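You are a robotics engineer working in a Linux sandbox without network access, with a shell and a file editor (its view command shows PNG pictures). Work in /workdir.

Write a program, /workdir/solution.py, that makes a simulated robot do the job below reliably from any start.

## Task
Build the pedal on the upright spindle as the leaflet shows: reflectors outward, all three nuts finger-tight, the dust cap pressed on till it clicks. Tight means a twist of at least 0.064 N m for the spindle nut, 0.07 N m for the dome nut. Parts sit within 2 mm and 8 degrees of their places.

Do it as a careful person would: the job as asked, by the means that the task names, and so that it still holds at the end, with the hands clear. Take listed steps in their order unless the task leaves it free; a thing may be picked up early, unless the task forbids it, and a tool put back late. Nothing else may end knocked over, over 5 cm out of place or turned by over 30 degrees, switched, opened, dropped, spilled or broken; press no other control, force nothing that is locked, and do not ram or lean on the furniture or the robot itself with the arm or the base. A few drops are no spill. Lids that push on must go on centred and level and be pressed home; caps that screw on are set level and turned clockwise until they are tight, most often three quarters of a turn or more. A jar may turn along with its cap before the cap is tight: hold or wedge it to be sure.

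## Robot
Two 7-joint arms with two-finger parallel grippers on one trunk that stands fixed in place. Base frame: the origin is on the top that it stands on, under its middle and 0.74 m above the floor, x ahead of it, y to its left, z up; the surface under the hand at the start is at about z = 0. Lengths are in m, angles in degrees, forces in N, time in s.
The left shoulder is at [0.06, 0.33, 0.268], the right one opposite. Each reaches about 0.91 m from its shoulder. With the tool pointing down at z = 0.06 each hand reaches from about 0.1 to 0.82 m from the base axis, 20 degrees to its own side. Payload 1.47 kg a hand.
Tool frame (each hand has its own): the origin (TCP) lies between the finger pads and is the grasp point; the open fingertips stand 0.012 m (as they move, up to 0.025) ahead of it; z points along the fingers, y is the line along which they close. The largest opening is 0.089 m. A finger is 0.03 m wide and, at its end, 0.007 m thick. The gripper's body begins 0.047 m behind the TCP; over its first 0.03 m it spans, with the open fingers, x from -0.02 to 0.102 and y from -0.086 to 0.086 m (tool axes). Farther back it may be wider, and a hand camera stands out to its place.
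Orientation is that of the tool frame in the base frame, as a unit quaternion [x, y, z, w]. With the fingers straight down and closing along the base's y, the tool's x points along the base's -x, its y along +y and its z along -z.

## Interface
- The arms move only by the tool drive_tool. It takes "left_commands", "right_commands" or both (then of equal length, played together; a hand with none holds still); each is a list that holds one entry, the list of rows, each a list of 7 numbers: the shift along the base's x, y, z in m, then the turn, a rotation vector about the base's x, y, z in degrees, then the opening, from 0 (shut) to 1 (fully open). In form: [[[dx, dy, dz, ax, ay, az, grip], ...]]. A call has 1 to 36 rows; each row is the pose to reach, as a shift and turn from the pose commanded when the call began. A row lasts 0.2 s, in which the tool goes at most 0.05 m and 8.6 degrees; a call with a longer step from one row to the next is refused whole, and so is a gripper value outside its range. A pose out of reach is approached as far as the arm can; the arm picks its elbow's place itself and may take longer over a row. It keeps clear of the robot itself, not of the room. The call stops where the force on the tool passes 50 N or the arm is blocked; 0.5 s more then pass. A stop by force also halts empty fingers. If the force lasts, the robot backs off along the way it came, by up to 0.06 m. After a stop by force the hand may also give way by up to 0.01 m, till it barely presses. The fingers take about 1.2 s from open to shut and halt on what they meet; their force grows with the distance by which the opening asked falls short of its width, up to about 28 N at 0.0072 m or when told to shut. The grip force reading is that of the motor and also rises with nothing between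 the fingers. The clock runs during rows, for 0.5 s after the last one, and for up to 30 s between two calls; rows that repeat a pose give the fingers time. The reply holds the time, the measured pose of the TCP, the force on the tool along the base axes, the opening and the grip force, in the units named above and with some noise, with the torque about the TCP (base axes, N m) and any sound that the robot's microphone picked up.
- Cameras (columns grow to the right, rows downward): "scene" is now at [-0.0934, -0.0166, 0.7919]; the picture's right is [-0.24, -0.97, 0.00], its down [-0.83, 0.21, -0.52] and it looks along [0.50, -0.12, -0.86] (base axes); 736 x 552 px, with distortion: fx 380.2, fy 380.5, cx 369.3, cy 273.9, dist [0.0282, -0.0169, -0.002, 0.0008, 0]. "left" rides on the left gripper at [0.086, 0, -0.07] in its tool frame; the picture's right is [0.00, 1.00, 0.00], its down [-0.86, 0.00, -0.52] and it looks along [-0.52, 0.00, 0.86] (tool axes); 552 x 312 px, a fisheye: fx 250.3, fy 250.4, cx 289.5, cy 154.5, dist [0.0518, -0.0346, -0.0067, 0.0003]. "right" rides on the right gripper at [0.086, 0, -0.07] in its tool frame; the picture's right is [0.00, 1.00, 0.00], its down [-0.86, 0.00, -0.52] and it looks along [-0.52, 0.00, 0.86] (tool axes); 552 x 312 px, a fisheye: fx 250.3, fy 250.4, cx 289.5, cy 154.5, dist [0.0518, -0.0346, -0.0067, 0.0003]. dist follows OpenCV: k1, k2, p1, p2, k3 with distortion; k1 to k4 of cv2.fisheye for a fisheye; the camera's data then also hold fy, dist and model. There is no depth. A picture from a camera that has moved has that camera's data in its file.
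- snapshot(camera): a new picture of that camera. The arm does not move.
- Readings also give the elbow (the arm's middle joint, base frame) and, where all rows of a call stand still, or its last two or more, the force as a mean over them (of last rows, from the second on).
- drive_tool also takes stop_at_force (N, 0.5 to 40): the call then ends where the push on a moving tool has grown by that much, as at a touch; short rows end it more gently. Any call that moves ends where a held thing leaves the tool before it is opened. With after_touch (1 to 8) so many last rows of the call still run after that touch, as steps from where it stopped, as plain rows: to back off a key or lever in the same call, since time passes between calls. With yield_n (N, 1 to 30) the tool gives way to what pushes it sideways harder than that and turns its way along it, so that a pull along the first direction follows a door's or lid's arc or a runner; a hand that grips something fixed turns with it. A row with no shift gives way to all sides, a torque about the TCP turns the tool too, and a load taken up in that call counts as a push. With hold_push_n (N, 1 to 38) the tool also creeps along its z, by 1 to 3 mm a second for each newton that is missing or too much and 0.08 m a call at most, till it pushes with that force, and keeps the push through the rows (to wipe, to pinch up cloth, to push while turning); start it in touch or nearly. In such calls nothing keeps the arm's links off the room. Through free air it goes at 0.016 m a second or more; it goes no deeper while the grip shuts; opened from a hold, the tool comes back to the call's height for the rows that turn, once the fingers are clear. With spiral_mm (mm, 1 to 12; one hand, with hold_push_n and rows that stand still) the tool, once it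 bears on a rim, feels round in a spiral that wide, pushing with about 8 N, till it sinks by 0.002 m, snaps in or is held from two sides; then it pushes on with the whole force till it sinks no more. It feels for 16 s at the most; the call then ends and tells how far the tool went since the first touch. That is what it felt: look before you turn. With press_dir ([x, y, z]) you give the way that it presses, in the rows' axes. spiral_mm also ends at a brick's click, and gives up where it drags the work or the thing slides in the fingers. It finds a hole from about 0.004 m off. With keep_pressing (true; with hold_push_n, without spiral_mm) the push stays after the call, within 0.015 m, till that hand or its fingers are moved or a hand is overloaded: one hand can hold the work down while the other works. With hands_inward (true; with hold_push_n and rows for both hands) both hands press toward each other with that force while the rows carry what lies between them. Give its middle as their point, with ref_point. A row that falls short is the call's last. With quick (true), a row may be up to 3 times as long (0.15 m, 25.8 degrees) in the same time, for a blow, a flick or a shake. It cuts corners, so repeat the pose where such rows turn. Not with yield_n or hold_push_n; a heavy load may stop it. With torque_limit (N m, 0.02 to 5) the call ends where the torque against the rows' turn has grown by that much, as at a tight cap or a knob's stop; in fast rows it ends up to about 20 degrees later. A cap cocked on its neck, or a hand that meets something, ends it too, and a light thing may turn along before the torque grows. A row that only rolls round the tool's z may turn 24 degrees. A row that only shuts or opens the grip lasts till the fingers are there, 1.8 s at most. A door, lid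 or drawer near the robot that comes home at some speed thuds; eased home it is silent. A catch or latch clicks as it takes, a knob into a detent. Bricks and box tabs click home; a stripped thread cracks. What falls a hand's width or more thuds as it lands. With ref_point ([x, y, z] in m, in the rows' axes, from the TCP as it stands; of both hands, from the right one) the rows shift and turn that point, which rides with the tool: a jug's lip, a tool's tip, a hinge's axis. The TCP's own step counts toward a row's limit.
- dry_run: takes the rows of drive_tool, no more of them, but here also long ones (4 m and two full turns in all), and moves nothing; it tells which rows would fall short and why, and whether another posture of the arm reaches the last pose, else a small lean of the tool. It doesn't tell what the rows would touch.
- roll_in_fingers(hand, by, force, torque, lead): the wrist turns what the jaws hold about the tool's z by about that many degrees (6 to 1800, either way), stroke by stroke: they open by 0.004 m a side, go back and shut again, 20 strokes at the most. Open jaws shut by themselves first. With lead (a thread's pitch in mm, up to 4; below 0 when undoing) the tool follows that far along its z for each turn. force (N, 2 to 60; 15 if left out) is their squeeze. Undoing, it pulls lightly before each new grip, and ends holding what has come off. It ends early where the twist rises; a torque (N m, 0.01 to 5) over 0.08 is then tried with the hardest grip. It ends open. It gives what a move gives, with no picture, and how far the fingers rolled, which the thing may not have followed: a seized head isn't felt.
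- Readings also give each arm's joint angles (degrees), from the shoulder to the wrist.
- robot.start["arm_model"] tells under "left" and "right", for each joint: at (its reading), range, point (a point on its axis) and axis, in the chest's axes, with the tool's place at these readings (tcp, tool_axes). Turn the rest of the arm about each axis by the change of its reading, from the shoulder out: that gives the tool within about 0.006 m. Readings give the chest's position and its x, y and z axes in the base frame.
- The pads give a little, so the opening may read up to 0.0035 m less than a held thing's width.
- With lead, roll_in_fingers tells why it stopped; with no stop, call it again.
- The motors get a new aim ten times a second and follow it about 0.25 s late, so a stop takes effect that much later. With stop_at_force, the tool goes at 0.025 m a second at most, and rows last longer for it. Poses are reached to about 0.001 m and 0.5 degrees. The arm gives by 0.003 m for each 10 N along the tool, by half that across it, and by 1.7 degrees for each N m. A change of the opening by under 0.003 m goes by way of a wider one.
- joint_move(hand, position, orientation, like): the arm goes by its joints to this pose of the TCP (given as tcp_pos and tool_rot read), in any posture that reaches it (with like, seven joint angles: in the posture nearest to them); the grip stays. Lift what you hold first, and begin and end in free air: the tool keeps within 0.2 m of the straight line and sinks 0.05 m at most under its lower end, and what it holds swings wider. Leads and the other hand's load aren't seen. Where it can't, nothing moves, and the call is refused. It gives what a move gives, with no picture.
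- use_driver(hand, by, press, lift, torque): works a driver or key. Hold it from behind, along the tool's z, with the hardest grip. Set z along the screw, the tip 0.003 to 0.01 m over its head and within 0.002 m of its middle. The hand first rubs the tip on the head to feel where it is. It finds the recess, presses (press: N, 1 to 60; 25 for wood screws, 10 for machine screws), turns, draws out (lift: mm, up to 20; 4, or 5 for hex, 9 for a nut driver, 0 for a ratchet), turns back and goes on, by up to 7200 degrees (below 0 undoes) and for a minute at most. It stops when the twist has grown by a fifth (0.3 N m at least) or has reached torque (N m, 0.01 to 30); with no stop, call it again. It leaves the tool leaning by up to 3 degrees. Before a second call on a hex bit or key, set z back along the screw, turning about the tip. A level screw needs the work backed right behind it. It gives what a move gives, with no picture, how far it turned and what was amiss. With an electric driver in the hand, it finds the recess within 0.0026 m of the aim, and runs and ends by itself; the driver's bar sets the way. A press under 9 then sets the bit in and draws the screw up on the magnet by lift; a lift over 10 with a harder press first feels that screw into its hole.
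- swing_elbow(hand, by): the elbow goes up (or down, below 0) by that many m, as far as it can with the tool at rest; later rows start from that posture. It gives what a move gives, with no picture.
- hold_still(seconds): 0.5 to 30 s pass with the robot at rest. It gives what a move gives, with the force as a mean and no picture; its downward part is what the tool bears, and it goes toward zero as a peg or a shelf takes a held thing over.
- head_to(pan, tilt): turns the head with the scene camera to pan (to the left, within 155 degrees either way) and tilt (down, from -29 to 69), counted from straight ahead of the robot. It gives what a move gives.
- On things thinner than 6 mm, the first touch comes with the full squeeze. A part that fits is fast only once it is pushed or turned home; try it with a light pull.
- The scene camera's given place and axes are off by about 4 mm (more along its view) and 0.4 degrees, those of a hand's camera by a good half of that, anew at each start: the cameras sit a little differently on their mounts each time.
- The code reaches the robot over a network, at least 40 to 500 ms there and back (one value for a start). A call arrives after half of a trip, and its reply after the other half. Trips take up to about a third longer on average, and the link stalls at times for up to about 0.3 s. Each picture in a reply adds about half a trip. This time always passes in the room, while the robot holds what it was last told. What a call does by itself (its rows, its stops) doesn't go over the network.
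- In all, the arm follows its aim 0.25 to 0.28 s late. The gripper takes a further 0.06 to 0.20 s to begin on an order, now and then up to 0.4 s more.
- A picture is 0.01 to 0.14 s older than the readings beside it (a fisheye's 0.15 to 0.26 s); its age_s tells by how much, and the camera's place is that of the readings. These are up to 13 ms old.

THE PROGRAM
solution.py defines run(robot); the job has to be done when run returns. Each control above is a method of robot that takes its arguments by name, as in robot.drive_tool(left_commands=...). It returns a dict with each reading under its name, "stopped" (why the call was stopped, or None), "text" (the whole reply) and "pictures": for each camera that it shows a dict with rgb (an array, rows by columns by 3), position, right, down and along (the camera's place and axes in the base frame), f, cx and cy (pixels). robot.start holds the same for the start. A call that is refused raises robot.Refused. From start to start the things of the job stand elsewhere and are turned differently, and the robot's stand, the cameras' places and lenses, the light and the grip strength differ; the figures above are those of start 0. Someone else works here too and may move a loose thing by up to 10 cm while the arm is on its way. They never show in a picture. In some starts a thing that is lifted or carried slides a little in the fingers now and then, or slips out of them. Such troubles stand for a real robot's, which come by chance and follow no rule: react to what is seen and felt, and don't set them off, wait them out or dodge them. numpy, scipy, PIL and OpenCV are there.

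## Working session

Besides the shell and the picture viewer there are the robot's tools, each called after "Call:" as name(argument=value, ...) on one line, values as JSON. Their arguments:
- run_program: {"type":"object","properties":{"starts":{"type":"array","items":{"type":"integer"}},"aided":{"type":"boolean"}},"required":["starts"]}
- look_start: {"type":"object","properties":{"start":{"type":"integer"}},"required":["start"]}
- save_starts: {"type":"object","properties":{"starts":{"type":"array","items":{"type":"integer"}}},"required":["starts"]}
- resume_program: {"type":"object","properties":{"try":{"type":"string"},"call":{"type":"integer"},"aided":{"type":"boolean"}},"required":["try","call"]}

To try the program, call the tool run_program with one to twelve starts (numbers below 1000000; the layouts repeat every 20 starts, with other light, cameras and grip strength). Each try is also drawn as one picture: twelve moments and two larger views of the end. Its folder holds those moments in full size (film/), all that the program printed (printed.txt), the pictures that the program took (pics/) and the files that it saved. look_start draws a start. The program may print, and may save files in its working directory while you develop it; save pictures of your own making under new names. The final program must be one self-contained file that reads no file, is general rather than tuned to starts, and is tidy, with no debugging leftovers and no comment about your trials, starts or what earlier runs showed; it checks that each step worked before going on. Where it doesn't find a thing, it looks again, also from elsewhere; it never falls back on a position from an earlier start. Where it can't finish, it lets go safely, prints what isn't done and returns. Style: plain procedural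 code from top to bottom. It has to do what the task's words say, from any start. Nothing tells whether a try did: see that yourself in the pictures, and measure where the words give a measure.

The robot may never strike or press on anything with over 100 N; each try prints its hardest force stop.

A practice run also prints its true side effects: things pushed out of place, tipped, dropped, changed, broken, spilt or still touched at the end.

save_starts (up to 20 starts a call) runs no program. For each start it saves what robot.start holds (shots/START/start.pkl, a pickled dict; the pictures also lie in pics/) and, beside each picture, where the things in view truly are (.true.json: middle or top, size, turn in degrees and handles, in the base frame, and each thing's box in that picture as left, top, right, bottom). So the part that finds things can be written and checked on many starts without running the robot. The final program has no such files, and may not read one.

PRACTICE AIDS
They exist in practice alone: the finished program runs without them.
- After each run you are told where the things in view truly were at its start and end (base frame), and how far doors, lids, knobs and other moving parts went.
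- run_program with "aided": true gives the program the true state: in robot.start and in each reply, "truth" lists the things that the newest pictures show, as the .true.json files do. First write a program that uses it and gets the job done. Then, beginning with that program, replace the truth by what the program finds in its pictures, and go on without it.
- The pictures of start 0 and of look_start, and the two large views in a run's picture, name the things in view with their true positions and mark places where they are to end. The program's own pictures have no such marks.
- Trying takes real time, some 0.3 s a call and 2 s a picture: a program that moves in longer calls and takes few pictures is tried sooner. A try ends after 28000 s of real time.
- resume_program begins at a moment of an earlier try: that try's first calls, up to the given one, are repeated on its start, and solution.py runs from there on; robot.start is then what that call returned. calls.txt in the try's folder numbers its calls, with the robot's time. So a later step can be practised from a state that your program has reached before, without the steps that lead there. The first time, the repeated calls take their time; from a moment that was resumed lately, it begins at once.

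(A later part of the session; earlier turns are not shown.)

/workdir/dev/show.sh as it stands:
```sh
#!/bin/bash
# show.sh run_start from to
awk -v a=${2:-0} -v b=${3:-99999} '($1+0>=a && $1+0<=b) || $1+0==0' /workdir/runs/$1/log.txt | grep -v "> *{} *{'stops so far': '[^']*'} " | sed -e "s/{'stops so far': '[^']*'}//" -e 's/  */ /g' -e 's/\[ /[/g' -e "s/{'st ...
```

```bash
cd /workdir; cat src/b_camera.py src/c_shapes.py
```

```text
# ---------------------------------------------------------------- the hand's shape

def tip_length(opening):
    """How far the fingertips stand ahead of the TCP."""
    return 25.0 - (opening - 18.0) ** 2 / 390


def hand_boxes(opening):
    """Boxes (x range, y range, z range) round the fingers, knuckles, body, camera and wrist, in the tool frame."""
    half, tip = opening / 2, tip_length(opening)
    boxes = []
    for side in (-1, 1):
        boxes += [((-16, 16), (side * half, side * (half + 7)), (tip - 40, tip)),
                  ((-8, 8), (side * half, side * (half + 14)), (tip - 40, tip - 13)),
                  ((-18, 18), (side * half, side * (half + 26)), (tip - 52, tip - 34)),
                  ((-18, 18), (side * half, side * (half * 0.65 + 58)), (-60, tip - 52))]
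    return boxes + [((-21, 38), (-52, 52), (-77, -47)), ((-38, 38), (-52, 52), (-150, -77)),
                    ((38, 102), (-22, 22), (-110, -55)), ((-62, -38), (-30, 30), (-130, -85)),
                    ((-55, 55), (-55, 55), (-300, -150))]


def box_points(box, step):
    """Points on a box's faces."""
    axes = [np.linspace(low, high, int(abs(high - low) / step) + 2) for low, high in box]
    points = np.stack(np.meshgrid(*axes), -1).reshape(-1, 3)
    return points[np.isclose(points[..., None], box).any((1, 2))]


@lru_cache
def hand_points(opening):
    """Points all over the hand; those behind the fingers stand out a little, to be safe."""
    boxes = hand_boxes(opening)
    fingers = [box_points(box, 4) for box in boxes if box[2][1] > -5]
    return np.vstack(fingers + [box_points(box, 8) + 4 * UP for box in boxes if box[2][1] <= -5])


# ---------------------------------------------------------------- the hand's camera

# mount and offset correct the camera's given place, in its own frame and in the base frame.
camera = SimpleNamespace(mount=np.eye(4), offset=np.zeros(3), table_colour=None)


def make_view(picture, tool, opening):
    """A picture with its camera's place as given, and the pose and opening of the hand that took it."""
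    pose = shift(*np.array(picture["position"]) * 1000 - camera.offset)
    axes = np.array([picture["right"], picture["down"], picture["along"]]).T
    pose[:3, :3] = Rotation.from_matrix(axes).as_matrix()
    rgb = picture["rgb"].astype(np.float32)
    view = SimpleNamespace(rgb=rgb, pose=pose, tool=tool, opening=opening, dist=picture["dist"],
                           focal=np.array([picture["f"], picture["fy"]]),
                           centre=np.array([picture["cx"], picture["cy"]]))
    develop(view)
    return view


def develop(view):
    view.open_sight = open_sight(view)
    view.colour = colour_against_table(view)
    view.light = light_and_tint(view)
    view.grain = edge_directions(view)


def look():
    """A view from where the hand is, once it has come to rest."""
    drive([arm.aim])
    return make_view(ask("snapshot", camera="right")["pictures"]["right"], measured(), gap())


def eye(view):
    return (view.pose @ camera.mount)[:3, 3]


def project(view, points):
    """Where points of the base frame appear in the fisheye picture."""
    pose = view.pose @ camera.mount
    local = (points - pose[:3, 3]) @ pose[:3, :3]
    off_axis = np.maximum(np.hypot(local[..., 0], local[..., 1]), 1e-9)
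    angle = np.minimum(np.arctan2(off_axis, local[..., 2]), 1.3)
    k, square = view.dist, angle * angle
    radius = angle * (1 + square * (k[0] + square * (k[1] + square * (k[2] + square * k[3]))))
    return local[..., :2] * (radius / off_axis)[..., None] * view.focal + view.centre


def sample(image, pixels, method=cv2.INTER_LINEAR):
    """The image's values at an array of pixels of any shape; zero outside of it."""
    count = pixels.size // 2
    padded = np.zeros((count // 256 + 1, 256, 2), np.float32)
    padded.reshape(-1, 2)[:count] = pixels.reshape(-1, 2)
    values = cv2.remap(image, padded, None, method).reshape(-1, *image.shape[2:])
    return values[:count].reshape(*pixels.shape[:-1], *image.shape[2:])


def open_sight(view):
    """1 for the pixels that show the room, 0 for the lens's rim and the fingers."""
    mask = np.zeros(view.rgb.shape[:2], np.uint8)
    cv2.circle(mask, tuple(map(int, view.centre)), int(view.focal[0] * 1.06), 1, -1)
    mask[:2] = mask[-2:] = mask[:, :2] = mask[:, -2:] = 0
    fingers = np.zeros_like(mask)
    for box in hand_boxes(view.opening)[:8]:
        outline = cv2.convexHull(np.round(project(view, apply(view.tool, box_points(box, 12)))).astype(np.int32))
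        cv2.fillConvexPoly(fingers, outline, 1)
    margin = 3 if camera.mount[:3, 3].any() else 17
    return (mask * (1 - cv2.dilate(fingers, np.ones((margin, margin), np.uint8)))).astype(np.float32)


def colour_against_table(view):
    """Lightness, warmth and greenness of each pixel, as logarithms that are zero on the bare table."""
    red, green, blue = np.log(cv2.GaussianBlur(view.rgb, (0, 0), 0.6) + 4).transpose(2, 0, 1)
    colour = np.stack([green, red - blue, green - (red + blue) / 2], -1)
    lit = colour[(view.open_sight > 0) & (green > 4.3)]
    if camera.table_colour is None:
        return colour
    table = lit[np.abs(lit[:, 1] - camera.table_colour[1]) < 0.05]
    lightness = np.median(table[:, 0]) if len(table) > 5000 else camera.table_colour[0]
    return colour - np.float32([lightness, *camera.table_colour[1:]])


def learn_table_colour(views):
    """The commonest colour at table height is the table's."""
    spots = plane((100, -600), (450, 100), 5, 0)
    seen = np.vstack([sample(view.colour, project(view, spots))[sample(view.open_sight, project(view, spots)) > 0.99]
                      for view in views])
    counts, edges = np.histogram(seen[:, 1], np.arange(-0.5, 1.5, 0.02))
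    commonest = edges[np.argmax(ndimage.gaussian_filter1d(counts, 1))] + 0.01
    camera.table_colour = np.median(seen[np.abs(seen[:, 1] - commonest) < 0.05], axis=0)
    for view in views:
        develop(view)


def light_and_tint(view):
    """Linear brightness, and two tints that are zero on the table whether it is lit or shaded."""
    red, green, blue = ((view.rgb / 150) ** 2.2).transpose(2, 0, 1)
    warmth = 0.25 if camera.table_colour is None else camera.table_colour[1]
    red, blue = red * np.exp(-1.1 * warmth), blue * np.exp(1.1 * warmth)
    channels = [(red + 2 * green + blue) / 4, 1.3 * (red - blue), green - (red + blue) / 2]
    return cv2.GaussianBlur(np.stack(channels, -1).astype(np.float32), (0, 0), 0.5)


def edge_directions(view):
    """The direction of the edge at each pixel as a doubled angle, of length 1 on a clear edge."""
    smooth = cv2.GaussianBlur(view.light, (0, 0), 0.6)
    gain = 68 / (smooth[..., :1] + 0.02) ** 0.55
    across, down = (cv2.Sobel(smooth, cv2.CV_32F, *order) / 8 * gain for order in ((1, 0), (0, 1)))
    doubled = np.stack([(across ** 2 - down ** 2).sum(-1), (2 * across * down).sum(-1)], -1)
    strength = (across ** 2 + down ** 2).sum(-1, keepdims=True)
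    rivals = cv2.GaussianBlur(strength, (0, 0), 1.5)[..., None]
    return 1.5 * doubled / (strength + rivals + 12) * view.open_sight[..., None]


def plane(low, high, step, z):
    xs, ys = np.arange(low[0], high[0], step), np.arange(low[1], high[1], step)
    return np.stack(np.broadcast_arrays(xs[:, None], ys[None, :], float(z)), -1)


# ---------------------------------------------------------------- shapes

def ring(diameter, z, x=0.0, y=0.0, corners=32):
    angles = np.arange(corners) * 2 * np.pi / corners
    return np.c_[x + diameter / 2 * np.cos(angles), y + diameter / 2 * np.sin(angles), np.full(corners, z)]


def cylinder(diameter, foot, top, x=0.0, y=0.0, corners=32):
    return np.vstack([ring(diameter, foot, x, y, corners), ring(diameter, top, x, y, corners)])


def hexagon(across_flats, foot, top, x=0.0, y=0.0):
    """A hexagonal prism with two flats facing along y."""
    return cylinder(across_flats / np.cos(np.pi / 6), foot, top, x, y, 6)


def block(length, width, foot, top, x=0.0, y=0.0, chamfer=0.0):
    corners = [(length / 2 - chamfer, width / 2), (length / 2, width / 2 - chamfer)]
    return np.array([(x + i * a, y + j * b, z) for a, b in corners for i in (-1, 1) for j in (-1, 1)
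                     for z in (foot, top)])


def edge_samples(start, end, normal, other_normal, spacing):
    """Rows of point, direction and the normals of the two faces that meet along the edge."""
    length = np.linalg.norm(end - start)
    count = max(1, round(length / spacing))
    return [(start + (end - start) * (k + 0.5) / count, (end - start) / length, normal, other_normal)
            for k in range(count)]


def make_shape(pieces, marks=(), spacing=2.5):
    """A shape from convex pieces, each given by its corners, and closed lines drawn on upper (+1) or lower (-1) faces."""
    hulls = [ConvexHull(piece) for piece in pieces]
    solids = [np.unique(np.round(hull.equations, 5), axis=0) for hull in hulls]
    edges = []
    for hull, solid in zip(hulls, solids):
        own = []
        for face, neighbours in enumerate(hull.neighbors):
            for other in neighbours[neighbours > face]:
                normals = hull.equations[[face, other], :3]
                if normals[0] @ normals[1] < 0.9999:
                    ends = hull.points[np.intersect1d(hull.simplices[face], hull.simplices[other])]
                    own += edge_samples(*ends, *normals, spacing)
        own = np.array(own)
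        edges.append(own[distance_to([other for other in solids if other is not solid], own[:, 0]) > 0.05])
    for line, facing in marks:
        edges += [np.array(edge_samples(start, end, facing * UP, facing * UP, spacing))
                  for start, end in zip(line, np.roll(line, -1, 0))]
    return SimpleNamespace(edges=np.vstack(edges), solids=solids, corners=np.vstack(pieces))


def distance_to(solids, points):
    """How far the points are outside the nearest solid (at least; below zero inside of it)."""
    nearest = np.full(len(points), 1e3)
    for planes in solids:
        nearest = np.minimum(nearest, (points @ planes[:, :3].T + planes[:, 3]).max(1))
    return nearest


def solids_at(shape, pose):
    return [planes @ inverse(pose) for planes in shape.solids]


def joined(things):
    """One shape from pairs of shape and pose."""
    edges = [shape.edges @ pose[:3, :3].T + np.outer([1, 0, 0, 0], pose[:3, 3]) for shape, pose in things]
    return SimpleNamespace(edges=np.vstack(edges), solids=[planes for thing in things for planes in solids_at(*thing)],
                           corners=np.vstack([apply(pose, shape.corners) for shape, pose in things]))


def hidden_by(solids, points, eye_point):
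    hidden = np.zeros(len(points), bool)
    for planes in solids:
        outside = points @ planes[:, :3].T + planes[:, 3] + 0.15
        rate = (eye_point - points) @ planes[:, :3].T + 1e-9
        crossing = -outside / rate
        hidden |= np.where(rate > 0, crossing, 1.0).min(1) > np.where(rate < 0, crossing, 0.0).max(1).clip(0)
    return hidden


ROD_RADIUS, SPINDLE_TOP, BOARD_TOP, STAND_TOP = 29.0, 131.0, 10.0, 6.0
SLOT = np.array([(12, 6.5), (10.3, 6.5), (10.3, 8.3), (6.6, 8.3), (6.6, -8.3), (10.3, -8.3), (10.3, -6.5), (12, -6.5)])

STAND_FITTINGS = ([block(29.7, 37.3, STAND_TOP, 22.3), cylinder(7.8, 22.3, SPINDLE_TOP - 1, corners=24), cylinder(17.8, 33, 36.2)]
                  + [hexagon(9.7, STAND_TOP, 10.3, x, y) for x in (-25, 25) for y in (-35, 35)])
STAND = make_shape([block(70, 90, 0, STAND_TOP)] + STAND_FITTINGS, spacing=4)
STAND_DETAIL = make_shape(STAND_FITTINGS, spacing=2)
STAND_DETAIL.edges = STAND_DETAIL.edges[STAND_DETAIL.edges[:, 0, 2] > 9.9]
LEAFLET = make_shape([np.array([(x, y, z) for x, z in ((0, 0), (134, 265), (193, 0)) for y in (-210, 210)], float)],
                     spacing=8)
LEAFLET.edges = LEAFLET.edges[LEAFLET.edges[:, 0, 0] < 0.506 * LEAFLET.edges[:, 0, 2] + 1]
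LARGE_BEARING = make_shape([cylinder(22, 0, 6)], [(ring(d, z), side) for d in (10, 13.4, 18.8)
                                                  for z, side in ((6, 1), (0, -1))])
SMALL_BEARING = make_shape([cylinder(16, 0, 5, corners=24)], [(ring(8.2, z, corners=20), side)
                                                              for z, side in ((5, 1), (0, -1))])
WASHER = make_shape([cylinder(15, 0, 1.8, corners=24)], [(ring(8.4, z, corners=20), side)
                                                         for z, side in ((1.8, 1), (0, -1))])
SPINDLE_NUT = make_shape([hexagon(13, 0, 6.5)], [(ring(8.4, z, corners=20), side)
                                                 for z, side in ((6.5, 1), (0, -1))], spacing=1.5)
BARREL = make_shape([block(86, 29, 8, 10.5, chamfer=1.5), cylinder(21, 10.5, 83.5), cylinder(26, 0, 8)]
                    + [cylinder(5, 10.5, 81.5, x, corners=16) for x in (-ROD_RADIUS, ROD_RADIUS)],
                    [(ring(16.5, 83.5), 1)], spacing=3.5)
TREAD = make_shape([block(18.6, 24, 0, 62, -2.7), block(5.4, 3.7, 0, 62, 9.3, 10.15), block(5.4, 3.7, 0, 62, 9.3, -10.15),
                    block(1.7, 1.8, 0, 62, 11.15, 7.4), block(1.7, 1.8, 0, 62, 11.15, -7.4)],
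                   [(ring(6, z, corners=12), side) for z, side in ((62, 1), (0, -1))])
TREAD_END = SimpleNamespace(edges=TREAD.edges[TREAD.edges[:, 0, 2] > 61.9], solids=TREAD.solids)
REFLECTOR = make_shape([block(3, 16, 0, 61)])
END_PLATE = make_shape([block(86, 29, 0, 2.5, chamfer=1.5)],
                       [(line, side) for z, side in ((2.5, 1), (0, -1))
                        for line in (ring(22, z), ring(5.9, z, -ROD_RADIUS, corners=12), ring(5.9, z, ROD_RADIUS, corners=12))],
                       spacing=3.5)
DOME_NUT = make_shape([hexagon(11, 0, 8.5), np.vstack([ring(10.4 * np.cos(a), 8.5 + 4.7 * np.sin(a), corners=16)
                                                       for a in (0, 0.45, 0.9, 1.35)])],
                      [(ring(5, 0, corners=10), -1)], spacing=1.8)
DUST_CAP = make_shape([np.vstack([cylinder(25, 0, 18), ring(14, 19.5)])], [(ring(21, 0), -1)])
CAP_MOUTH = SimpleNamespace(edges=make_shape([cylinder(25, 4, 5)], [(ring(16.3, 4), -1)]).edges[-32:], solids=[])
CAP_UPSIDE_DOWN = shift(z=19.5) @ turn(x=180)
PEG = make_shape([cylinder(12, 0, 27, corners=8)])
HOLDERS = {"reflector": make_shape([block(10, 24, 0, 19)]),
           "end plate": make_shape([block(6, 24, 0, 18, x) for x in (-19, 19)])}


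# ---------------------------------------------------------------- fitting shapes to pictures

def seen_edges(view, shape, pose, blockers=()):
    """The shape's edge samples that the view can show: their numbers, pixels, normals and whether on the outline."""
    camera_point = apply(inverse(pose), eye(view))
    points, along, first, second = shape.edges.transpose(1, 0, 2)
    facing = [((camera_point - points) * normal).sum(1) > 0 for normal in (first, second)]
    bend = (first * second).sum(1)
    outline = facing[0] != facing[1]
    numbers = np.flatnonzero(outline | (facing[0] & facing[1] & ((bend < 0.6) | (bend > 0.99995))))
    numbers = numbers[~hidden_by(shape.solids, points[numbers], camera_point)]
    placed = apply(pose, points[numbers])
    pixels = project(view, placed)
    way = project(view, apply(pose, points[numbers] + 0.1 * along[numbers])) - pixels
    normals = way[:, ::-1] * [1, -1] / (np.linalg.norm(way, axis=1, keepdims=True) + 1e-9)
    keep = (sample(view.open_sight, pixels) > 0.99) & ~hidden_by(blockers, placed, eye(view))
    return numbers[keep], pixels[keep], normals[keep], outline[numbers[keep]]


def nearest_edges(view, pixels, normals, reach):
    """How far along each normal the clearest edge within reach lies, and its contrast."""
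    steps = np.arange(-reach - 1, reach + 1.01, 0.25)
    lines = pixels[:, None] + normals[:, None] * steps[:, None]
    beside = 0.8 * normals[:, None, ::-1] * [1, -1]
    profile = sum(sample(view.light, lines + k * beside, cv2.INTER_CUBIC) for k in (-1, 0, 1)) / 3
    gain = 68 / (np.abs(profile[..., 0]).mean(1, keepdims=True) + 0.02) ** 0.55
    slope, steps = np.linalg.norm(profile[:, 4:] - profile[:, :-4], axis=2) * gain, steps[3:-3]
    before, here, after = slope[:, :-2], slope[:, 1:-1], slope[:, 2:]
    peaks = here * (here >= before) * (here >= after)
    best = np.arange(len(pixels)), (peaks * np.exp(-(steps / reach) ** 2)).argmax(1)
    bend = np.minimum(before[best] - 2 * here[best] + after[best], -1e-6)
    return steps[best[1]] + 0.125 * np.clip((before[best] - after[best]) / bend, -2, 2), peaks[best]


def fit(views, shape, placed, spreads, reaches=(4, 2.5, 1.5, 1.2), blockers=()):
    """The pose placed(*values) whose edges meet the pictures' edges; spreads tell how far values may be from zero."""
    values = np.zeros(len(spreads))
    for reach in reaches:
        pose, found = placed(*values), []
        for view in views:
            numbers, pixels, normals, outline = seen_edges(view, shape, pose, blockers)
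            if len(numbers) > 3:
                offsets, contrast = nearest_edges(view, pixels, normals, reach)
                weights = np.sqrt(np.clip(contrast - 2.5, 0, 20) / 20) * np.where(outline, 1.0, 0.6)
                found.append((view, shape.edges[numbers, 0], pixels + normals * offsets[:, None], normals * weights[:, None]))
        if not found:
            break

        def misses(trial):
            pose = placed(*trial)
            return np.concatenate([((project(view, apply(pose, points)) - targets) * normals).sum(1)
                                   for view, points, targets, normals in found])

        now = misses(values)
        slopes = np.array([(misses(values + 0.01 * unit) - now) / 0.01 for unit in np.eye(len(values))]).T
        prior, change = (0.5 / np.array(spreads)) ** 2, np.zeros(len(values))
        for _ in range(15):
            trusted = slopes.T / (1 + ((now + slopes @ change) / max(0.3, reach / 5)) ** 2)
            change = -np.linalg.solve(trusted @ slopes + np.diag(prior), trusted @ now + prior * values)
        values = values + change
    return placed(*values)


def edge_match(views, shape, pose, moves=np.zeros((1, 3)), blockers=()):
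    """How well the pictures' edges follow the shape's, from about 0 to 1, with the pose shifted by each of the moves."""
    total, count = np.zeros(len(moves)), 8.0
    for view in views:
        numbers, pixels, normals, outline = seen_edges(view, shape, pose, blockers)
        if len(numbers) > 3:
            points = apply(pose, shape.edges[numbers, 0])
            weights = np.where(outline, 1.0, 0.5)
            doubled = np.c_[normals[:, 0] ** 2 - normals[:, 1] ** 2, 2 * normals[:, 0] * normals[:, 1]]
            if np.abs(moves).max() < 6:
                slopes = project(view, points + np.eye(3)[:, None]) - pixels
                moved = np.float32(moves) @ np.float32(slopes).reshape(3, -1) + np.float32(pixels).ravel()
            else:
                moved = project(view, points + moves[:, None])
            grain = sample(view.grain, moved.reshape(-1, 2)).reshape(len(moves), -1)
            total += grain @ np.float32(doubled * weights[:, None]).ravel()
            count += weights.sum()
    return total / count
```

```bash
cd /workdir; cat src/d_find.py
```

```text
# ---------------------------------------------------------------- the parts

# A tone is what sets a part off from the wood, as weights of lightness, warmth and greenness, and the
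# lowest and highest that these three can be on the part.
BLACK = (-1.6, 0, 0), (-2.0, -0.3, -0.03), (-0.3, 0.05, 0.03)
GUNMETAL = (-1.6, 0, 0), (-1.0, -0.2, -0.03), (-0.3, 0.3, 0.03)
STEEL = (0, -6, 0), (-0.45, -0.3, -0.035), (0.5, 0.1, 0.02)
RED_SEAL = (0, 0, -12), (-0.5, -0.1, -0.13), (0.2, 0.3, -0.03)
BRASS = (0, 0, 9), (-0.4, 0.2, 0.04), (0.3, 0.7, 0.2)
AMBER = (0, 2.2, 0), (-0.7, 0.4, -0.03), (0.2, 1.6, 0.2)


def hold(height, depth, width, yaws, offsets=(0,), leans=(0,), ahead=0.0, tip=0.0, fuss=0.3):
    """Ways to grip a resting part: the point of it at height and ahead lies that deep between the pads and off
    their middle by an offset.

    tip is the change of lean that stands a fallen part up; fuss is the cost of each degree off the first lean.
    The hand may be raised by give, and shuts to the opening.
    """
    return SimpleNamespace(height=height, depth=depth, width=width, yaws=yaws, offsets=offsets, leans=leans,
                           ahead=ahead, tip=tip, fuss=fuss, give=depth - 2, opening=0.0)


def any_hold(height, depth, width, yaws):
    return hold(height, depth, width, yaws, (0, -7, 7, -12, 12), (0, -15, 15, -30, 30, 45), fuss=0.07)


def pinch(thickness, width, yaws, leans, ahead=0.0):
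    """A light grip with the fingers' corners, for a thin part on the ground: their flat ends would ride up over it."""
    way = hold(thickness, thickness, width, yaws, (-14,), leans, ahead, fuss=0.1)
    way.give, way.opening = 2.0, width - 1.3 * thickness
    return way


def rest(pose, height, footprint, period, holds, spare_holds=(), holder=None):
    """One way for a part to rest: its pose on the ground, and the height and size of the section that is looked for.

    period is the turn after which it looks the same (0 if round). holds are for fitting it or standing it up,
    spare_holds only for moving it to a free place. holder is the height of its foot on its own holder.
    """
    spare_holds = [*spare_holds, any_hold(holds[0].height, holds[0].depth, holds[0].width, holds[0].yaws)]
    return SimpleNamespace(pose=pose, height=height, footprint=footprint, period=period, holds=holds,
                           spare_holds=spare_holds, holder=holder)


def lying(length, height, roll=0.0, slope=0.0):
    """On its side, with its top toward x."""
    return shift(z=height) @ turn(y=90 + slope) @ shift(z=-length / 2) @ turn(z=roll)


def on_edge(thickness, height, width, roll=0.0):
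    """A ring or nut that stands on its rim."""
    return rest(lying(thickness, height / 2, roll), height / 2, (10, 10), 180,
                [hold(height / 2, 4, width, ACROSS, (-11,), tip=42)])


def kind(name, shape, tone, usual_match, rests, count=1):
    return SimpleNamespace(name=name, shape=shape, tone=tone, usual_match=usual_match, rests=rests, count=count)


UPRIGHT = np.eye(4)
ALL_ROUND, ON_FLATS, ACROSS, ALONG = range(0, 360, 15), range(0, 360, 60), (0, 180), (90, 270)
SLIGHT_LEANS, LEANS = (0, -12, 12), (0, -15, 15)
KINDS = {entry.name: entry for entry in [
    kind("end plate", END_PLATE, STEEL, 0.8, [
        rest(UPRIGHT, 2.5, (86, 29), 180, [hold(2.5, 7.5, 29, ACROSS), pinch(2.5, 29, ACROSS, (10,))],
             [pinch(2.5, 29, ACROSS, (10, 20, 30), ahead) for ahead in (-25, 0, 25)], holder=18)]),
    kind("barrel", BARREL, STEEL, 0.55, [
        rest(UPRIGHT, 10.5, (86, 29), 180, [hold(68, 17, 21, ACROSS)]),
        rest(lying(83.5, 12.7, 90, 3.1), 19, (83, 21), 360,
             [hold(12, 7, 63, (0,), (-8,), (50, 45, 55), ahead=12, tip=-93.1),
              hold(12, 7, 63, (180,), (8,), (-38,), ahead=-12, tip=93.1)]),
        rest(lying(83.5, 37.2, 0, 9.3), 38, (83, 21), 360,
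             [hold(35, 14, 21, (0,), leans=(50, 45, 55), ahead=14, tip=-99.3),
              hold(35, 14, 21, (180,), leans=(-42,), ahead=-14, tip=99.3)])]),
    kind("tread", TREAD, BLACK, 0.55, [
        rest(UPRIGHT, 45, (24, 24), 360, [hold(52, 11, 24, ACROSS, leans=LEANS)], [any_hold(52, 11, 24, ALONG)]),
        rest(lying(62, 12), 14, (62, 24), 180, [hold(15, 10, 24, ACROSS, (-3,), (50, 45, 55), ahead=18, tip=-90)],
             [any_hold(15, 10, 62, ALONG)])], count=2),
    kind("dust cap", DUST_CAP, BLACK, 0.75, [
        rest(UPRIGHT, 10, (22, 22), 0, [hold(13, 6.5, 25, ALL_ROUND, leans=LEANS)]),
        rest(lying(19.5, 12.5), 12, (21, 21), 360, [hold(12.5, 6, 25, (0,), (-6,), (48,), tip=-75),
                                                    hold(12.5, 6, 25, (180,), (-6,), (-20,), tip=72)]),
        rest(CAP_UPSIDE_DOWN, 10, (22, 22), 0, [hold(11, 6, 25, ALL_ROUND, (-6,), (-15,), tip=65)])]),
    kind("reflector", REFLECTOR, AMBER, 0.42, [
        rest(UPRIGHT, 40, (6, 16), 180, [hold(54, 7, 3, ALONG)], holder=10),
        rest(lying(61, 1.5), 3, (61, 16), 180, [pinch(3, 16, ACROSS, (45,), 24)],
             [pinch(3, 16, ACROSS, (10, 20, 30), ahead) for ahead in (-20, 0, 20)]),
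        rest(lying(61, 8, 90), 10, (61, 6), 180, [hold(12, 6, 3, ACROSS, (-8,), (45,), 24)])], count=2),
    kind("small bearing", SMALL_BEARING, RED_SEAL, 0.45, [
        rest(UPRIGHT, 5, (14, 14), 0, [hold(5, 6, 16, ALL_ROUND, leans=SLIGHT_LEANS)], holder=22),
        on_edge(5, 16, 16)]),
    kind("large bearing", LARGE_BEARING, RED_SEAL, 0.37, [
        rest(UPRIGHT, 6, (19, 19), 0, [hold(6, 7.5, 22, ALL_ROUND, leans=SLIGHT_LEANS)], holder=22),
        on_edge(6, 22, 22)]),
    kind("washer", WASHER, BRASS, 0.52, [
        rest(UPRIGHT, 2, (13, 13), 0, [hold(1.8, 6, 15, ALL_ROUND, leans=SLIGHT_LEANS),
                                       pinch(1.8, 15, ALL_ROUND, (30, 20))], holder=22)]),
    kind("spindle nut", SPINDLE_NUT, GUNMETAL, 0.53, [
        rest(UPRIGHT, 5, (13, 13), 60, [hold(6, 5, 13, ON_FLATS)], [any_hold(6, 4, 14, ALL_ROUND)], holder=22),
        on_edge(6.5, 13, 15, 30)]),
    kind("dome nut", DOME_NUT, STEEL, 0.32, [
        rest(UPRIGHT, 8, (10, 10), 60, [hold(6, 3.5, 11, range(30, 360, 60))], [any_hold(8.8, 6.3, 12, ALL_ROUND)]),
        rest(lying(13, 5.5), 7, (10, 10), 360, [hold(6, 3.5, 12.7, (0,), (-12,), (55,), tip=-63),
                                                    hold(6, 4, 12.7, (180,), (-12,), tip=58)],
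             [any_hold(6, 3.5, 12.7, ACROSS)])], count=2)]}

# parts are those found on the table; built are those on the spindle, whose seats are in the frame of the pedal.
# mistakes are finds that a closer look did not bear out.
room = SimpleNamespace(stand=None, pedal=None, leaflets=[], holders=[], parts=[], built=[], mistakes=[], boards=None,
                       clutter=None, first_views=None)


# ---------------------------------------------------------------- finding things

MAP_STEP = 2.0
MAP_LEVELS = np.array([3, 9, 19, 26, 50])
SURE = 0.8


def leaflet_solids():
    return [planes for pose in room.leaflets for planes in solids_at(LEAFLET, pose)]


def colour_map(views, low, high, z, step=MAP_STEP):
    """The colour that the views agree on at each spot of a level plane, and the number of views that see the spot.

    The tints are the middle ones; the lightness is one of the lightest, so that tall dark things don't smear.
    """
    spots = np.float32(plane(low, high, step, z))
    coarse = spots[::4, ::4]
    colours, seen = [], []
    for view in views:
        pixels = project(view, spots)
        blocked = hidden_by(leaflet_solids(), coarse.reshape(-1, 3), eye(view)).reshape(coarse.shape[:2])
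        blocked = np.kron(blocked, np.ones((4, 4), bool))[:spots.shape[0], :spots.shape[1]]
        seen.append((sample(view.open_sight, pixels) > 0.99) & ~blocked)
        colours.append(np.where(seen[-1][..., None], sample(view.colour, pixels), np.inf))
    count = np.sum(seen, 0)
    ranks = np.round((count[..., None] - 1).clip(0) * [0.85, 0.5, 0.5]).astype(int)
    agreed = np.take_along_axis(np.sort(colours, 0), ranks[None], 0)[0]
    return np.where(count[..., None] > 0, agreed, 0).astype(np.float32), count


def is_wood(colour):
    return (colour[..., 0] > -0.6) & (colour[..., 1] > -0.05) & (colour[..., 1] < 0.45) & (np.abs(colour[..., 2]) < 0.04)


def is_blue(colour):
    return colour[..., 1] < -0.35


def mean_over(image, mask):
    return cv2.filter2D(image, -1, np.float32(mask / mask.sum()))


def turned_axes(reach, step, angle):
    """Coordinates along and across a direction, on a square of cells."""
    x, y = np.mgrid[-int(reach / step):int(reach / step) + 1, -int(reach / step):int(reach / step) + 1] * step
    cosine, sine, _ = heading(angle)
    return x * cosine + y * sine, y * cosine - x * sine


def peaks(responses, spacing, least, most):
    """The best responses of a stack that lie apart: the value, cell and layer of each."""
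    best, found = np.max(responses, 0), []
    while len(found) < most and best.max() > least:
        cell = np.array(np.unravel_index(best.argmax(), best.shape))
        found.append((best.max(), cell, np.argmax([layer[tuple(cell)] for layer in responses])))
        best[tuple(map(slice, (cell - spacing).clip(0), cell + spacing + 1))] = 0
    return found


def likely_spots(colour, usable, tone, footprint, most):
    """Places and turns at which a rectangle has the tone and stands out on all sides from the wood or the stand."""
    length, width = footprint
    weights, lowest, highest = map(np.float32, tone)
    colour = np.where(is_blue(colour)[..., None], np.float32(0), colour)
    strength = np.maximum(colour @ weights, 0.3 * colour @ weights)
    in_tone = np.exp(-np.maximum(lowest - colour, colour - highest).clip(0) @ np.float32([5, 12, 60]))
    ground = np.float32(is_wood(colour))
    turns = np.arange(0, 180, 10) if length != width else [0]
    responses = []
    for angle in turns:
        along, across = turned_axes(np.hypot(length, width) / 2 + 9, MAP_STEP, angle)
        beyond_end, beyond_side = np.abs(along) - length / 2, np.abs(across) - width / 2
        outside = np.maximum(beyond_end, beyond_side)
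        band = (outside > 2) & (outside < 8)
        sides = [band & (beyond_end >= beyond_side) & (along * sign > 0) for sign in (-1, 1)]
        sides += [band & (beyond_end < beyond_side) & (across * sign > 0) for sign in (-1, 1)]
        around = [mean_over(strength, side) for side in sides]
        contrast = mean_over(strength, outside < 0) - (np.max(around, 0) + np.mean(around, 0)) / 2
        responses.append(np.tanh(2 * contrast) * mean_over(in_tone, outside < 0) * (0.15 + mean_over(ground, band)) * usable)
    return [(score, cell * MAP_STEP, turns[layer])
            for score, cell, layer in peaks(responses, max(4, int(0.7 * width / MAP_STEP)), 0.08, most)]


def nearest_views(views, point, count):
    """The nearest views that have the point in open sight."""
    point = np.array([point], float)
    showing = [view for view in views if sample(view.open_sight, project(view, point))[0] > 0.99
               and not hidden_by(leaflet_solids(), point, eye(view))[0]]
    return sorted(showing, key=lambda view: np.linalg.norm(eye(view) - point))[:count]


def level_moves(reach, step):
    return plane((-reach, -reach), (reach + 0.1, reach + 0.1), step, 0).reshape(-1, 3)


def best_match(views, shape, poses, moves, blockers=()):
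    scores = [edge_match(views, shape, pose, moves, blockers) for pose in poses]
    which, move = np.unravel_index(np.argmax(scores), np.shape(scores))
    return scores[which][move], shift(*moves[move]) @ poses[which]


def find_stand(views, low, high):
    """The blue plate with a spindle on it, or None."""
    colour, count = colour_map(views, low, high, STAND_TOP)
    blue = np.float32(is_blue(colour) & (count > 1))
    turns = np.arange(-90, 90, 5)
    responses = []
    for angle in turns:
        along, across = turned_axes(70, MAP_STEP, angle)
        outside = np.maximum(np.abs(along) - 35, np.abs(across) - 45)
        responses.append(mean_over(blue, outside < 0) - mean_over(blue, (outside > 0) & (outside < 8)))
    found = []
    for _, cell, layer in peaks(responses, 25, 0.3, 3):
        spot = shift(*(low + cell * MAP_STEP))
        found.append(best_match(nearest_views(views, spot[:3, 3], 8), STAND,
                                [spot @ turn(z=turns[layer] + more) for more in (-8, -4, 0, 4, 8)], level_moves(12, 1.5)))
    score, pose = max(found, key=lambda entry: entry[0], default=(0, None))
    return pose if score > 0.13 else None


def move_camera(views, error):
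    camera.offset = camera.offset + error
    for view in views:
        view.pose = shift(*-error) @ view.pose


def calibrate(views, stand):
    """Fits the errors of the camera's given place along with the stand, whose heights are known; returns its pose."""
    terms = np.vstack([np.c_[np.eye(3)[:, :2], view.tool[:3, :3]] for view in views])
    steady = np.linalg.lstsq(terms, np.concatenate([(view.pose - view.tool)[:3, 3] for view in views]), None)[0]
    move_camera(views, np.array([*steady[:2], 0]))
    for shape, reaches in ((STAND, (6, 4, 3, 2)), (STAND_DETAIL, (2, 1.5, 1.2))):
        mount, before = camera.mount, stand

        def placed(x, y, z, yaw, *error):
            camera.mount = mount @ shift(*error[:3]) @ turn(*error[3:])
            return shift(x, y, z) @ before @ turn(z=yaw)

        stand = fit(views, shape, placed, [9, 9, 1, 5, 4, 4, 4, 0.5, 0.5, 0.5], reaches)
    move_camera(views, UP * stand[2, 3])
    for view in views:
        develop(view)
    return shift(z=-stand[2, 3]) @ stand


def find_leaflets(views, low, high):
    """The leaning cards, by the long straight edge where their paper meets the table."""
    step = 4.0
    spots = np.float32(plane(low, high, step, 0))
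    count, white = 0.01, 0.004
    for view in views:
        pixels = project(view, spots)
        colour = sample(view.colour, pixels)
        from_front = (sample(view.open_sight, pixels) > 0.99) & (eye(view)[0] < spots[..., 0] + 150)
        count, white = count + from_front, white + (from_front & (colour[..., 1] < -0.05) & (colour[..., 0] > -0.4))
    paper = np.float32(white / count)
    turns = np.arange(-30, 31, 2)
    responses = []
    for angle in turns:
        behind, along = turned_axes(240, step, angle)
        within, beside = np.abs(along) < 210, (np.abs(along) > 210) & (np.abs(along) < 234)
        responses.append(mean_over(paper, within & (behind > 0) & (behind < 16))
                         - mean_over(paper, within & (behind < 0) & (behind > -16))
                         - 0.3 * mean_over(paper, beside & (behind > 0) & (behind < 16)))
    poses = []
    for contrast, cell, layer in peaks(responses, np.array([40, 75]), 0.35, 6):
        rough = shift(*(low + cell * step)) @ turn(z=turns[layer])
        _, rough = best_match(views, LEAFLET, [rough], plane((-4, -110), (5, 111), 2, 0).reshape(-1, 3) @ rough[:3, :3].T)
        pose = fit(views, LEAFLET, lambda x, y, yaw: rough @ shift(x, y) @ turn(z=yaw), [20, 20, 5], (6, 4, 2))
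        if contrast + edge_match(views, LEAFLET, pose)[0] > 0.85:
            poses.append(pose)
    return poses


def refit(views, shape, pose, blockers=(), reaches=(2.5, 1.5, 1.2), rise=0.01, lean=0.01):
    """The pose slid and turned on its ground to fit the pictures best; rise and lean tell how far it may do these."""
    middle = apply(pose, shape.corners.mean(0))
    return fit(views, shape, lambda x, y, z, *spin: shift(x, y, z) @ about(middle, turn(*spin)) @ pose,
               [5, 5, rise, lean, lean, 15], reaches, blockers)


def height_of(sort):
    return sort.shape.corners[:, 2].max()


def size_of(sort):
    return np.ptp(sort.shape.corners, axis=0).max()


def middle_of(part):
    return apply(part.pose, (part.kind.shape.corners.min(0) + part.kind.shape.corners.max(0)) / 2)


def grounds_at(spot, way):
    """The heights on which a part may rest there."""
    on_stand = np.all(np.abs(apply(inverse(room.stand), [*spot, 0])[:2]) < (42, 52))
    return ([STAND_TOP, 0.0] if on_stand else [0.0, BOARD_TOP]) + ([way.holder] if way.holder else [])


def right_way_round(views, pose, blockers=()):
    """The quarter turn of a tread's pose at which the slot in its upper end fits best."""
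    flips = [pose @ turn(z=yaw) for yaw in (0, 90, 180, 270)]
    best = best_match(views, TREAD_END, flips, level_moves(1.2, 0.6), blockers)[1]
    return refit(views, TREAD, best, blockers, (1.5, 1.2))


def match_of(views, sort, pose):
    """How well a part at the pose fits the views, about 1 where it is right; a cap's hollow tells which end is up."""
    match = edge_match(views, sort.shape, pose)[0] / sort.usual_match
    if sort.shape is DUST_CAP and abs(pose[2, 2]) > 0.8:
        upside_down = pose[2, 2] < 0
        if upside_down != (edge_match(views, CAP_MOUTH, pose if upside_down else pose @ CAP_UPSIDE_DOWN)[0] > 0.33):
            return 0.75 * match
    return match


def examine(views, sort, way, spot, angle, reach=5):
    """The part of that sort, resting that way, that fits best near the spot; a long one lies near the angle."""
    views = nearest_views(views, [*spot, (way.holder or 0) + way.height], 7)
    turns = np.arange(0, 90 if way.period == 360 and sort.shape is TREAD else max(way.period, 1), 15)
    if way.footprint[0] > 50:
        turns = np.add.outer(np.arange(0, way.period, 180), angle + np.array([-8, 0, 8])).ravel()
    rough = [best_match(views, sort.shape, [shift(*spot, ground) @ turn(z=yaw) @ way.pose for yaw in turns],
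                        level_moves(reach, reach / 4)) for ground in grounds_at(spot, way)]
    least = max(0.2 * sort.usual_match, 0.6 * max(match for match, _ in rough))
    poses = [refit(views, sort.shape, pose) for match, pose in rough if match > least] or [rough[0][1]]
    match, pose = best_match(views, sort.shape, poses, np.zeros((1, 3)))
    if way.period == 360 and sort.shape is TREAD and match > least:
        pose = right_way_round(views, pose)
    return SimpleNamespace(kind=sort, rest=way, pose=pose, match=match_of(views, sort, pose))


def examine_freely(views, sort, spot):
    """A list of the part that fits best near the spot at any height and lean, as where it has fallen on other things.

    Its match is marked down, since so free a fit flatters it.
    """
    def fitted(way, start):
        pose = refit(views, sort.shape, start, (), (8, 6, 4, 3, 2, 1.5, 1.2), 10, 20)
        return SimpleNamespace(kind=sort, rest=way, pose=pose, match=0.8 * match_of(views, sort, pose))

    low, high = spot - 100, spot + 100
    near = np.linalg.norm(plane(low, high, MAP_STEP, 0)[..., :2] - spot, axis=-1) < 10 + 0.5 * size_of(sort)
    maps = {level: colour_map(views, low, high, level) for level in range(3, 50, 9)}
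    found = []
    for way in sort.rests:
        starts = [(tone, shift(*low + place, level - way.height) @ turn(z=angle))
                  for level, (colour, count) in maps.items() if level > way.height - 6
                  for tone, place, angle in likely_spots(colour, (count > 1) * near, sort.tone, way.footprint, 2)]
        turns = np.arange(0, max(way.period, 1), 180 if way.footprint[0] > 50 else 45)
        found += [fitted(way, ground @ turn(z=yaw) @ way.pose)
                  for (_, ground), yaw in product(sorted(starts, key=lambda start: -start[0])[:4], turns)]
    for rough in sorted(found, key=lambda part: -part.match)[:2]:
        found += [fitted(rough.rest, shift(z=z) @ rough.pose) for z in (-5, 5)]
    return sorted(found, key=lambda part: -part.match)[:1]


def changes_between(views, earlier, low, high):
    """Marks the spots of an area round which the views differ from earlier ones taken from the same places."""
    spots = np.float32(plane(low, high, MAP_STEP, STAND_TOP))
    total, count = 0.0, 0.1
    for pair in zip(views, earlier):
        pixels = [project(view, spots) for view in pair]
        now, before = (sample(cv2.GaussianBlur(view.colour, (0, 0), 1), at) for view, at in zip(pair, pixels))
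        seen = np.prod([sample(view.open_sight, at) for view, at in zip(pair, pixels)], 0) > 0.99
        total, count = total + seen * np.minimum(np.abs(now - before) @ np.float32([1, 2, 5]), 0.4), count + seen
    return widened(np.float32(total / count > 0.2), 14)


def stand_rims(low, high):
    """Marks the spots of an area on the stand's bolts and along its edges, whose colour is like that of steel."""
    spots = plane(low, high, MAP_STEP, 0)
    near = np.linalg.norm(spots - room.stand[:3, 3], axis=-1) < 70
    local = apply(inverse(room.stand), spots[near])
    near[near] = (np.abs(distance_to(STAND.solids, local + 3 * UP)) < 2) | (distance_to(STAND_DETAIL.solids, local + 8 * UP) < 2)
    return near


def proposals(views, sort, way, low, high, maps, within):
    """Where parts may rest that way within an area, the likeliest first; maps keeps the area's colour maps."""
    spots = []
    grounds = (0, STAND_TOP, BOARD_TOP, way.holder or 0)
    for level in {MAP_LEVELS[np.abs(MAP_LEVELS - ground - way.height).argmin()] for ground in grounds}:
        if level not in maps:
            maps[level] = colour_map(views, low, high, level)
            maps[level][0][stand_rims(low, high)] = 0
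        colour, count = maps[level]
        spots += [(tone, low + spot, angle)
                  for tone, spot, angle in likely_spots(colour, (count > 1) * within, sort.tone, way.footprint, 20)]
    return sorted(spots, key=lambda entry: -entry[0])[:12 + 12 * sort.count]


def is_taken(point, parts):
    """Whether the point lies on one of the parts, on a leaflet, on the stand's fittings or on what is built."""
    things = [(part.kind.shape, part.pose) for part in parts] + [(STAND_DETAIL, room.stand)] + built_things()
    solids = [planes for thing in things for planes in solids_at(*thing)] + leaflet_solids()
    return distance_to(solids, np.array([point]))[0] < 3.5


def is_false(part):
    """Whether a find is some other known thing, or one that has been mistaken for such a part before."""
    section = apply(part.pose @ inverse(part.rest.pose), UP * part.rest.height)
    holders = [planes for shape, pose, _ in room.holders for planes in solids_at(shape, pose)]
    inside_holder = middle_of(part)[2] < 18 and distance_to(holders, np.array([[*section[:2], BOARD_TOP]]))[0] < 0.5
    return (inside_holder or is_taken(middle_of(part), room.parts) or is_taken(section, room.parts)
            or any(other.kind is part.kind and other.rest is part.rest and other.match < SURE
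                   and np.linalg.norm(middle_of(other) - middle_of(part)) < 5 for other in room.mistakes))


def built_things():
    return [(part.kind.shape, room.pedal @ part.seat) for part in room.built]


def count_missing(sort):
    return max(0, sort.count - sum(part.kind is sort for part in room.parts + room.built))


def odd_finds(views, rough_finds):
    """Free fits near the likeliest of the rough finds."""
    spots, found = [], []
    for rough in sorted(rough_finds, key=lambda part: -part.tone):
        middle = middle_of(rough)
        if len(spots) < 6 and all(np.linalg.norm(middle[:2] - spot) > 0.5 * size_of(rough.kind) for spot in spots):
            spots.append(middle[:2])
            for part in examine_freely(nearest_views(views, middle, 5), rough.kind, middle[:2]):
                part.tone = rough.tone
                found.append(part)
    return found


def find_parts(views, low, high, sorts, within=1):
    """Adds the missing parts of these sorts that the views show within an area, or its marked spots, to the room's list."""
    maps = {}
    for sort in sorts:
        missing = count_missing(sort)
        found, sure = [], []
        for way in sort.rests:
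            for tone, spot, angle in proposals(views, sort, way, low, high, maps, within) if len(sure) < missing else ():
                if len(sure) >= missing and tone < 0.9 * min(part.tone for part in sure):
                    break
                if not is_taken([*spot, (way.holder or 0) + way.height], room.parts + sure):
                    part = examine(views, sort, way, spot, angle)
                    part.tone = tone
                    found.append(part)
                    sure += [part] if part.match > SURE and not is_false(part) else []
        if len(sure) < missing and size_of(sort) > 15:
            found += odd_finds(views, [part for part in found if not is_false(part)])
        for part in sorted(found, key=lambda part: -part.match * part.tone):
            if missing and part.match > 0.5 and not is_false(part):
                room.parts.append(part)
                missing -= 1
```

```bash
cd /workdir; dev/show.sh 037_start13 455 500 230; tail -12 runs/037_start13/calls.txt | cut -c1-420
```

```text
 461.3 seat view 62 washer THERE pedal 89.7 [0.2 -0.5] match 1.03 tone 1.71 raised 0.7 turned -1.2 off [-0.1 -0.3] tb [-0.5 0.8 -0.3] yaw -96.0 tilt 0
 461.3 fit_spindle_nut
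 474.7 close spindle nut views 64 n 3 [253.6 -20. 25.3] yaw -0 tilt 0 match 1.25 tb [0.4 -0. -0.3] yaw -91.0 tilt 0
 474.7 grip yaw -60 lean -0 point [0. 0. 19.9] roll -60 clear [6, 6]
 485.9 shut gap 12.7 z 51.1 28.1
 488.8 held view 68 0.38 d [0. 0. 0.] rot [-0. 0. 0.] foot [254.1 -18.8 47.8] tb [-0.1 -0.2 -0. ] yaw -91.0 tilt 1
 488.8 picked gap 12.7 lean [-0. -0.] foot [254.1 -18.8 47.8] tb [-0.1 -0.2 -0. ] yaw -91.0 tilt 1
 490.4 > {} row 3 (right hand): the held thing left the tool; the commanded pose is now the measured o z 130.8 side [0.6 3.8] F [-0.2, 0.0, 1.5] T [-0.06, 0.03, -0.01] gap 0.2 foot [254.9 -14.7 101.7] tb [24.1 -11.3 -87.9] yaw 137
 490.4 TROUBLE the spindle nut slipped out of the fingers
 490.4 PRINT Trying again: the spindle nut slipped out of the fingers.
 490.4 free_hand
 492.3 take_stock
 495.8 TROUBLE the hand fell short
 495.8 PRINT Not done: spindle nut, tread, tread, reflector, reflector, end plate, dome nut, dome nut, dust cap, because the hand fell short.
 495.8 free_hand
 499.2 PRINT END real 283 cpu 18
421 488.0 s drive_tool
422 488.8 s drive_tool
423 489.0 s snapshot
424 489.2 s dry_run
425 490.4 s drive_tool
426 491.5 s drive_tool
427 492.3 s drive_tool
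428 494.4 s drive_tool
429 495.8 s drive_tool
430 496.7 s drive_tool
431 497.5 s drive_tool
432 499.2 s drive_tool
```

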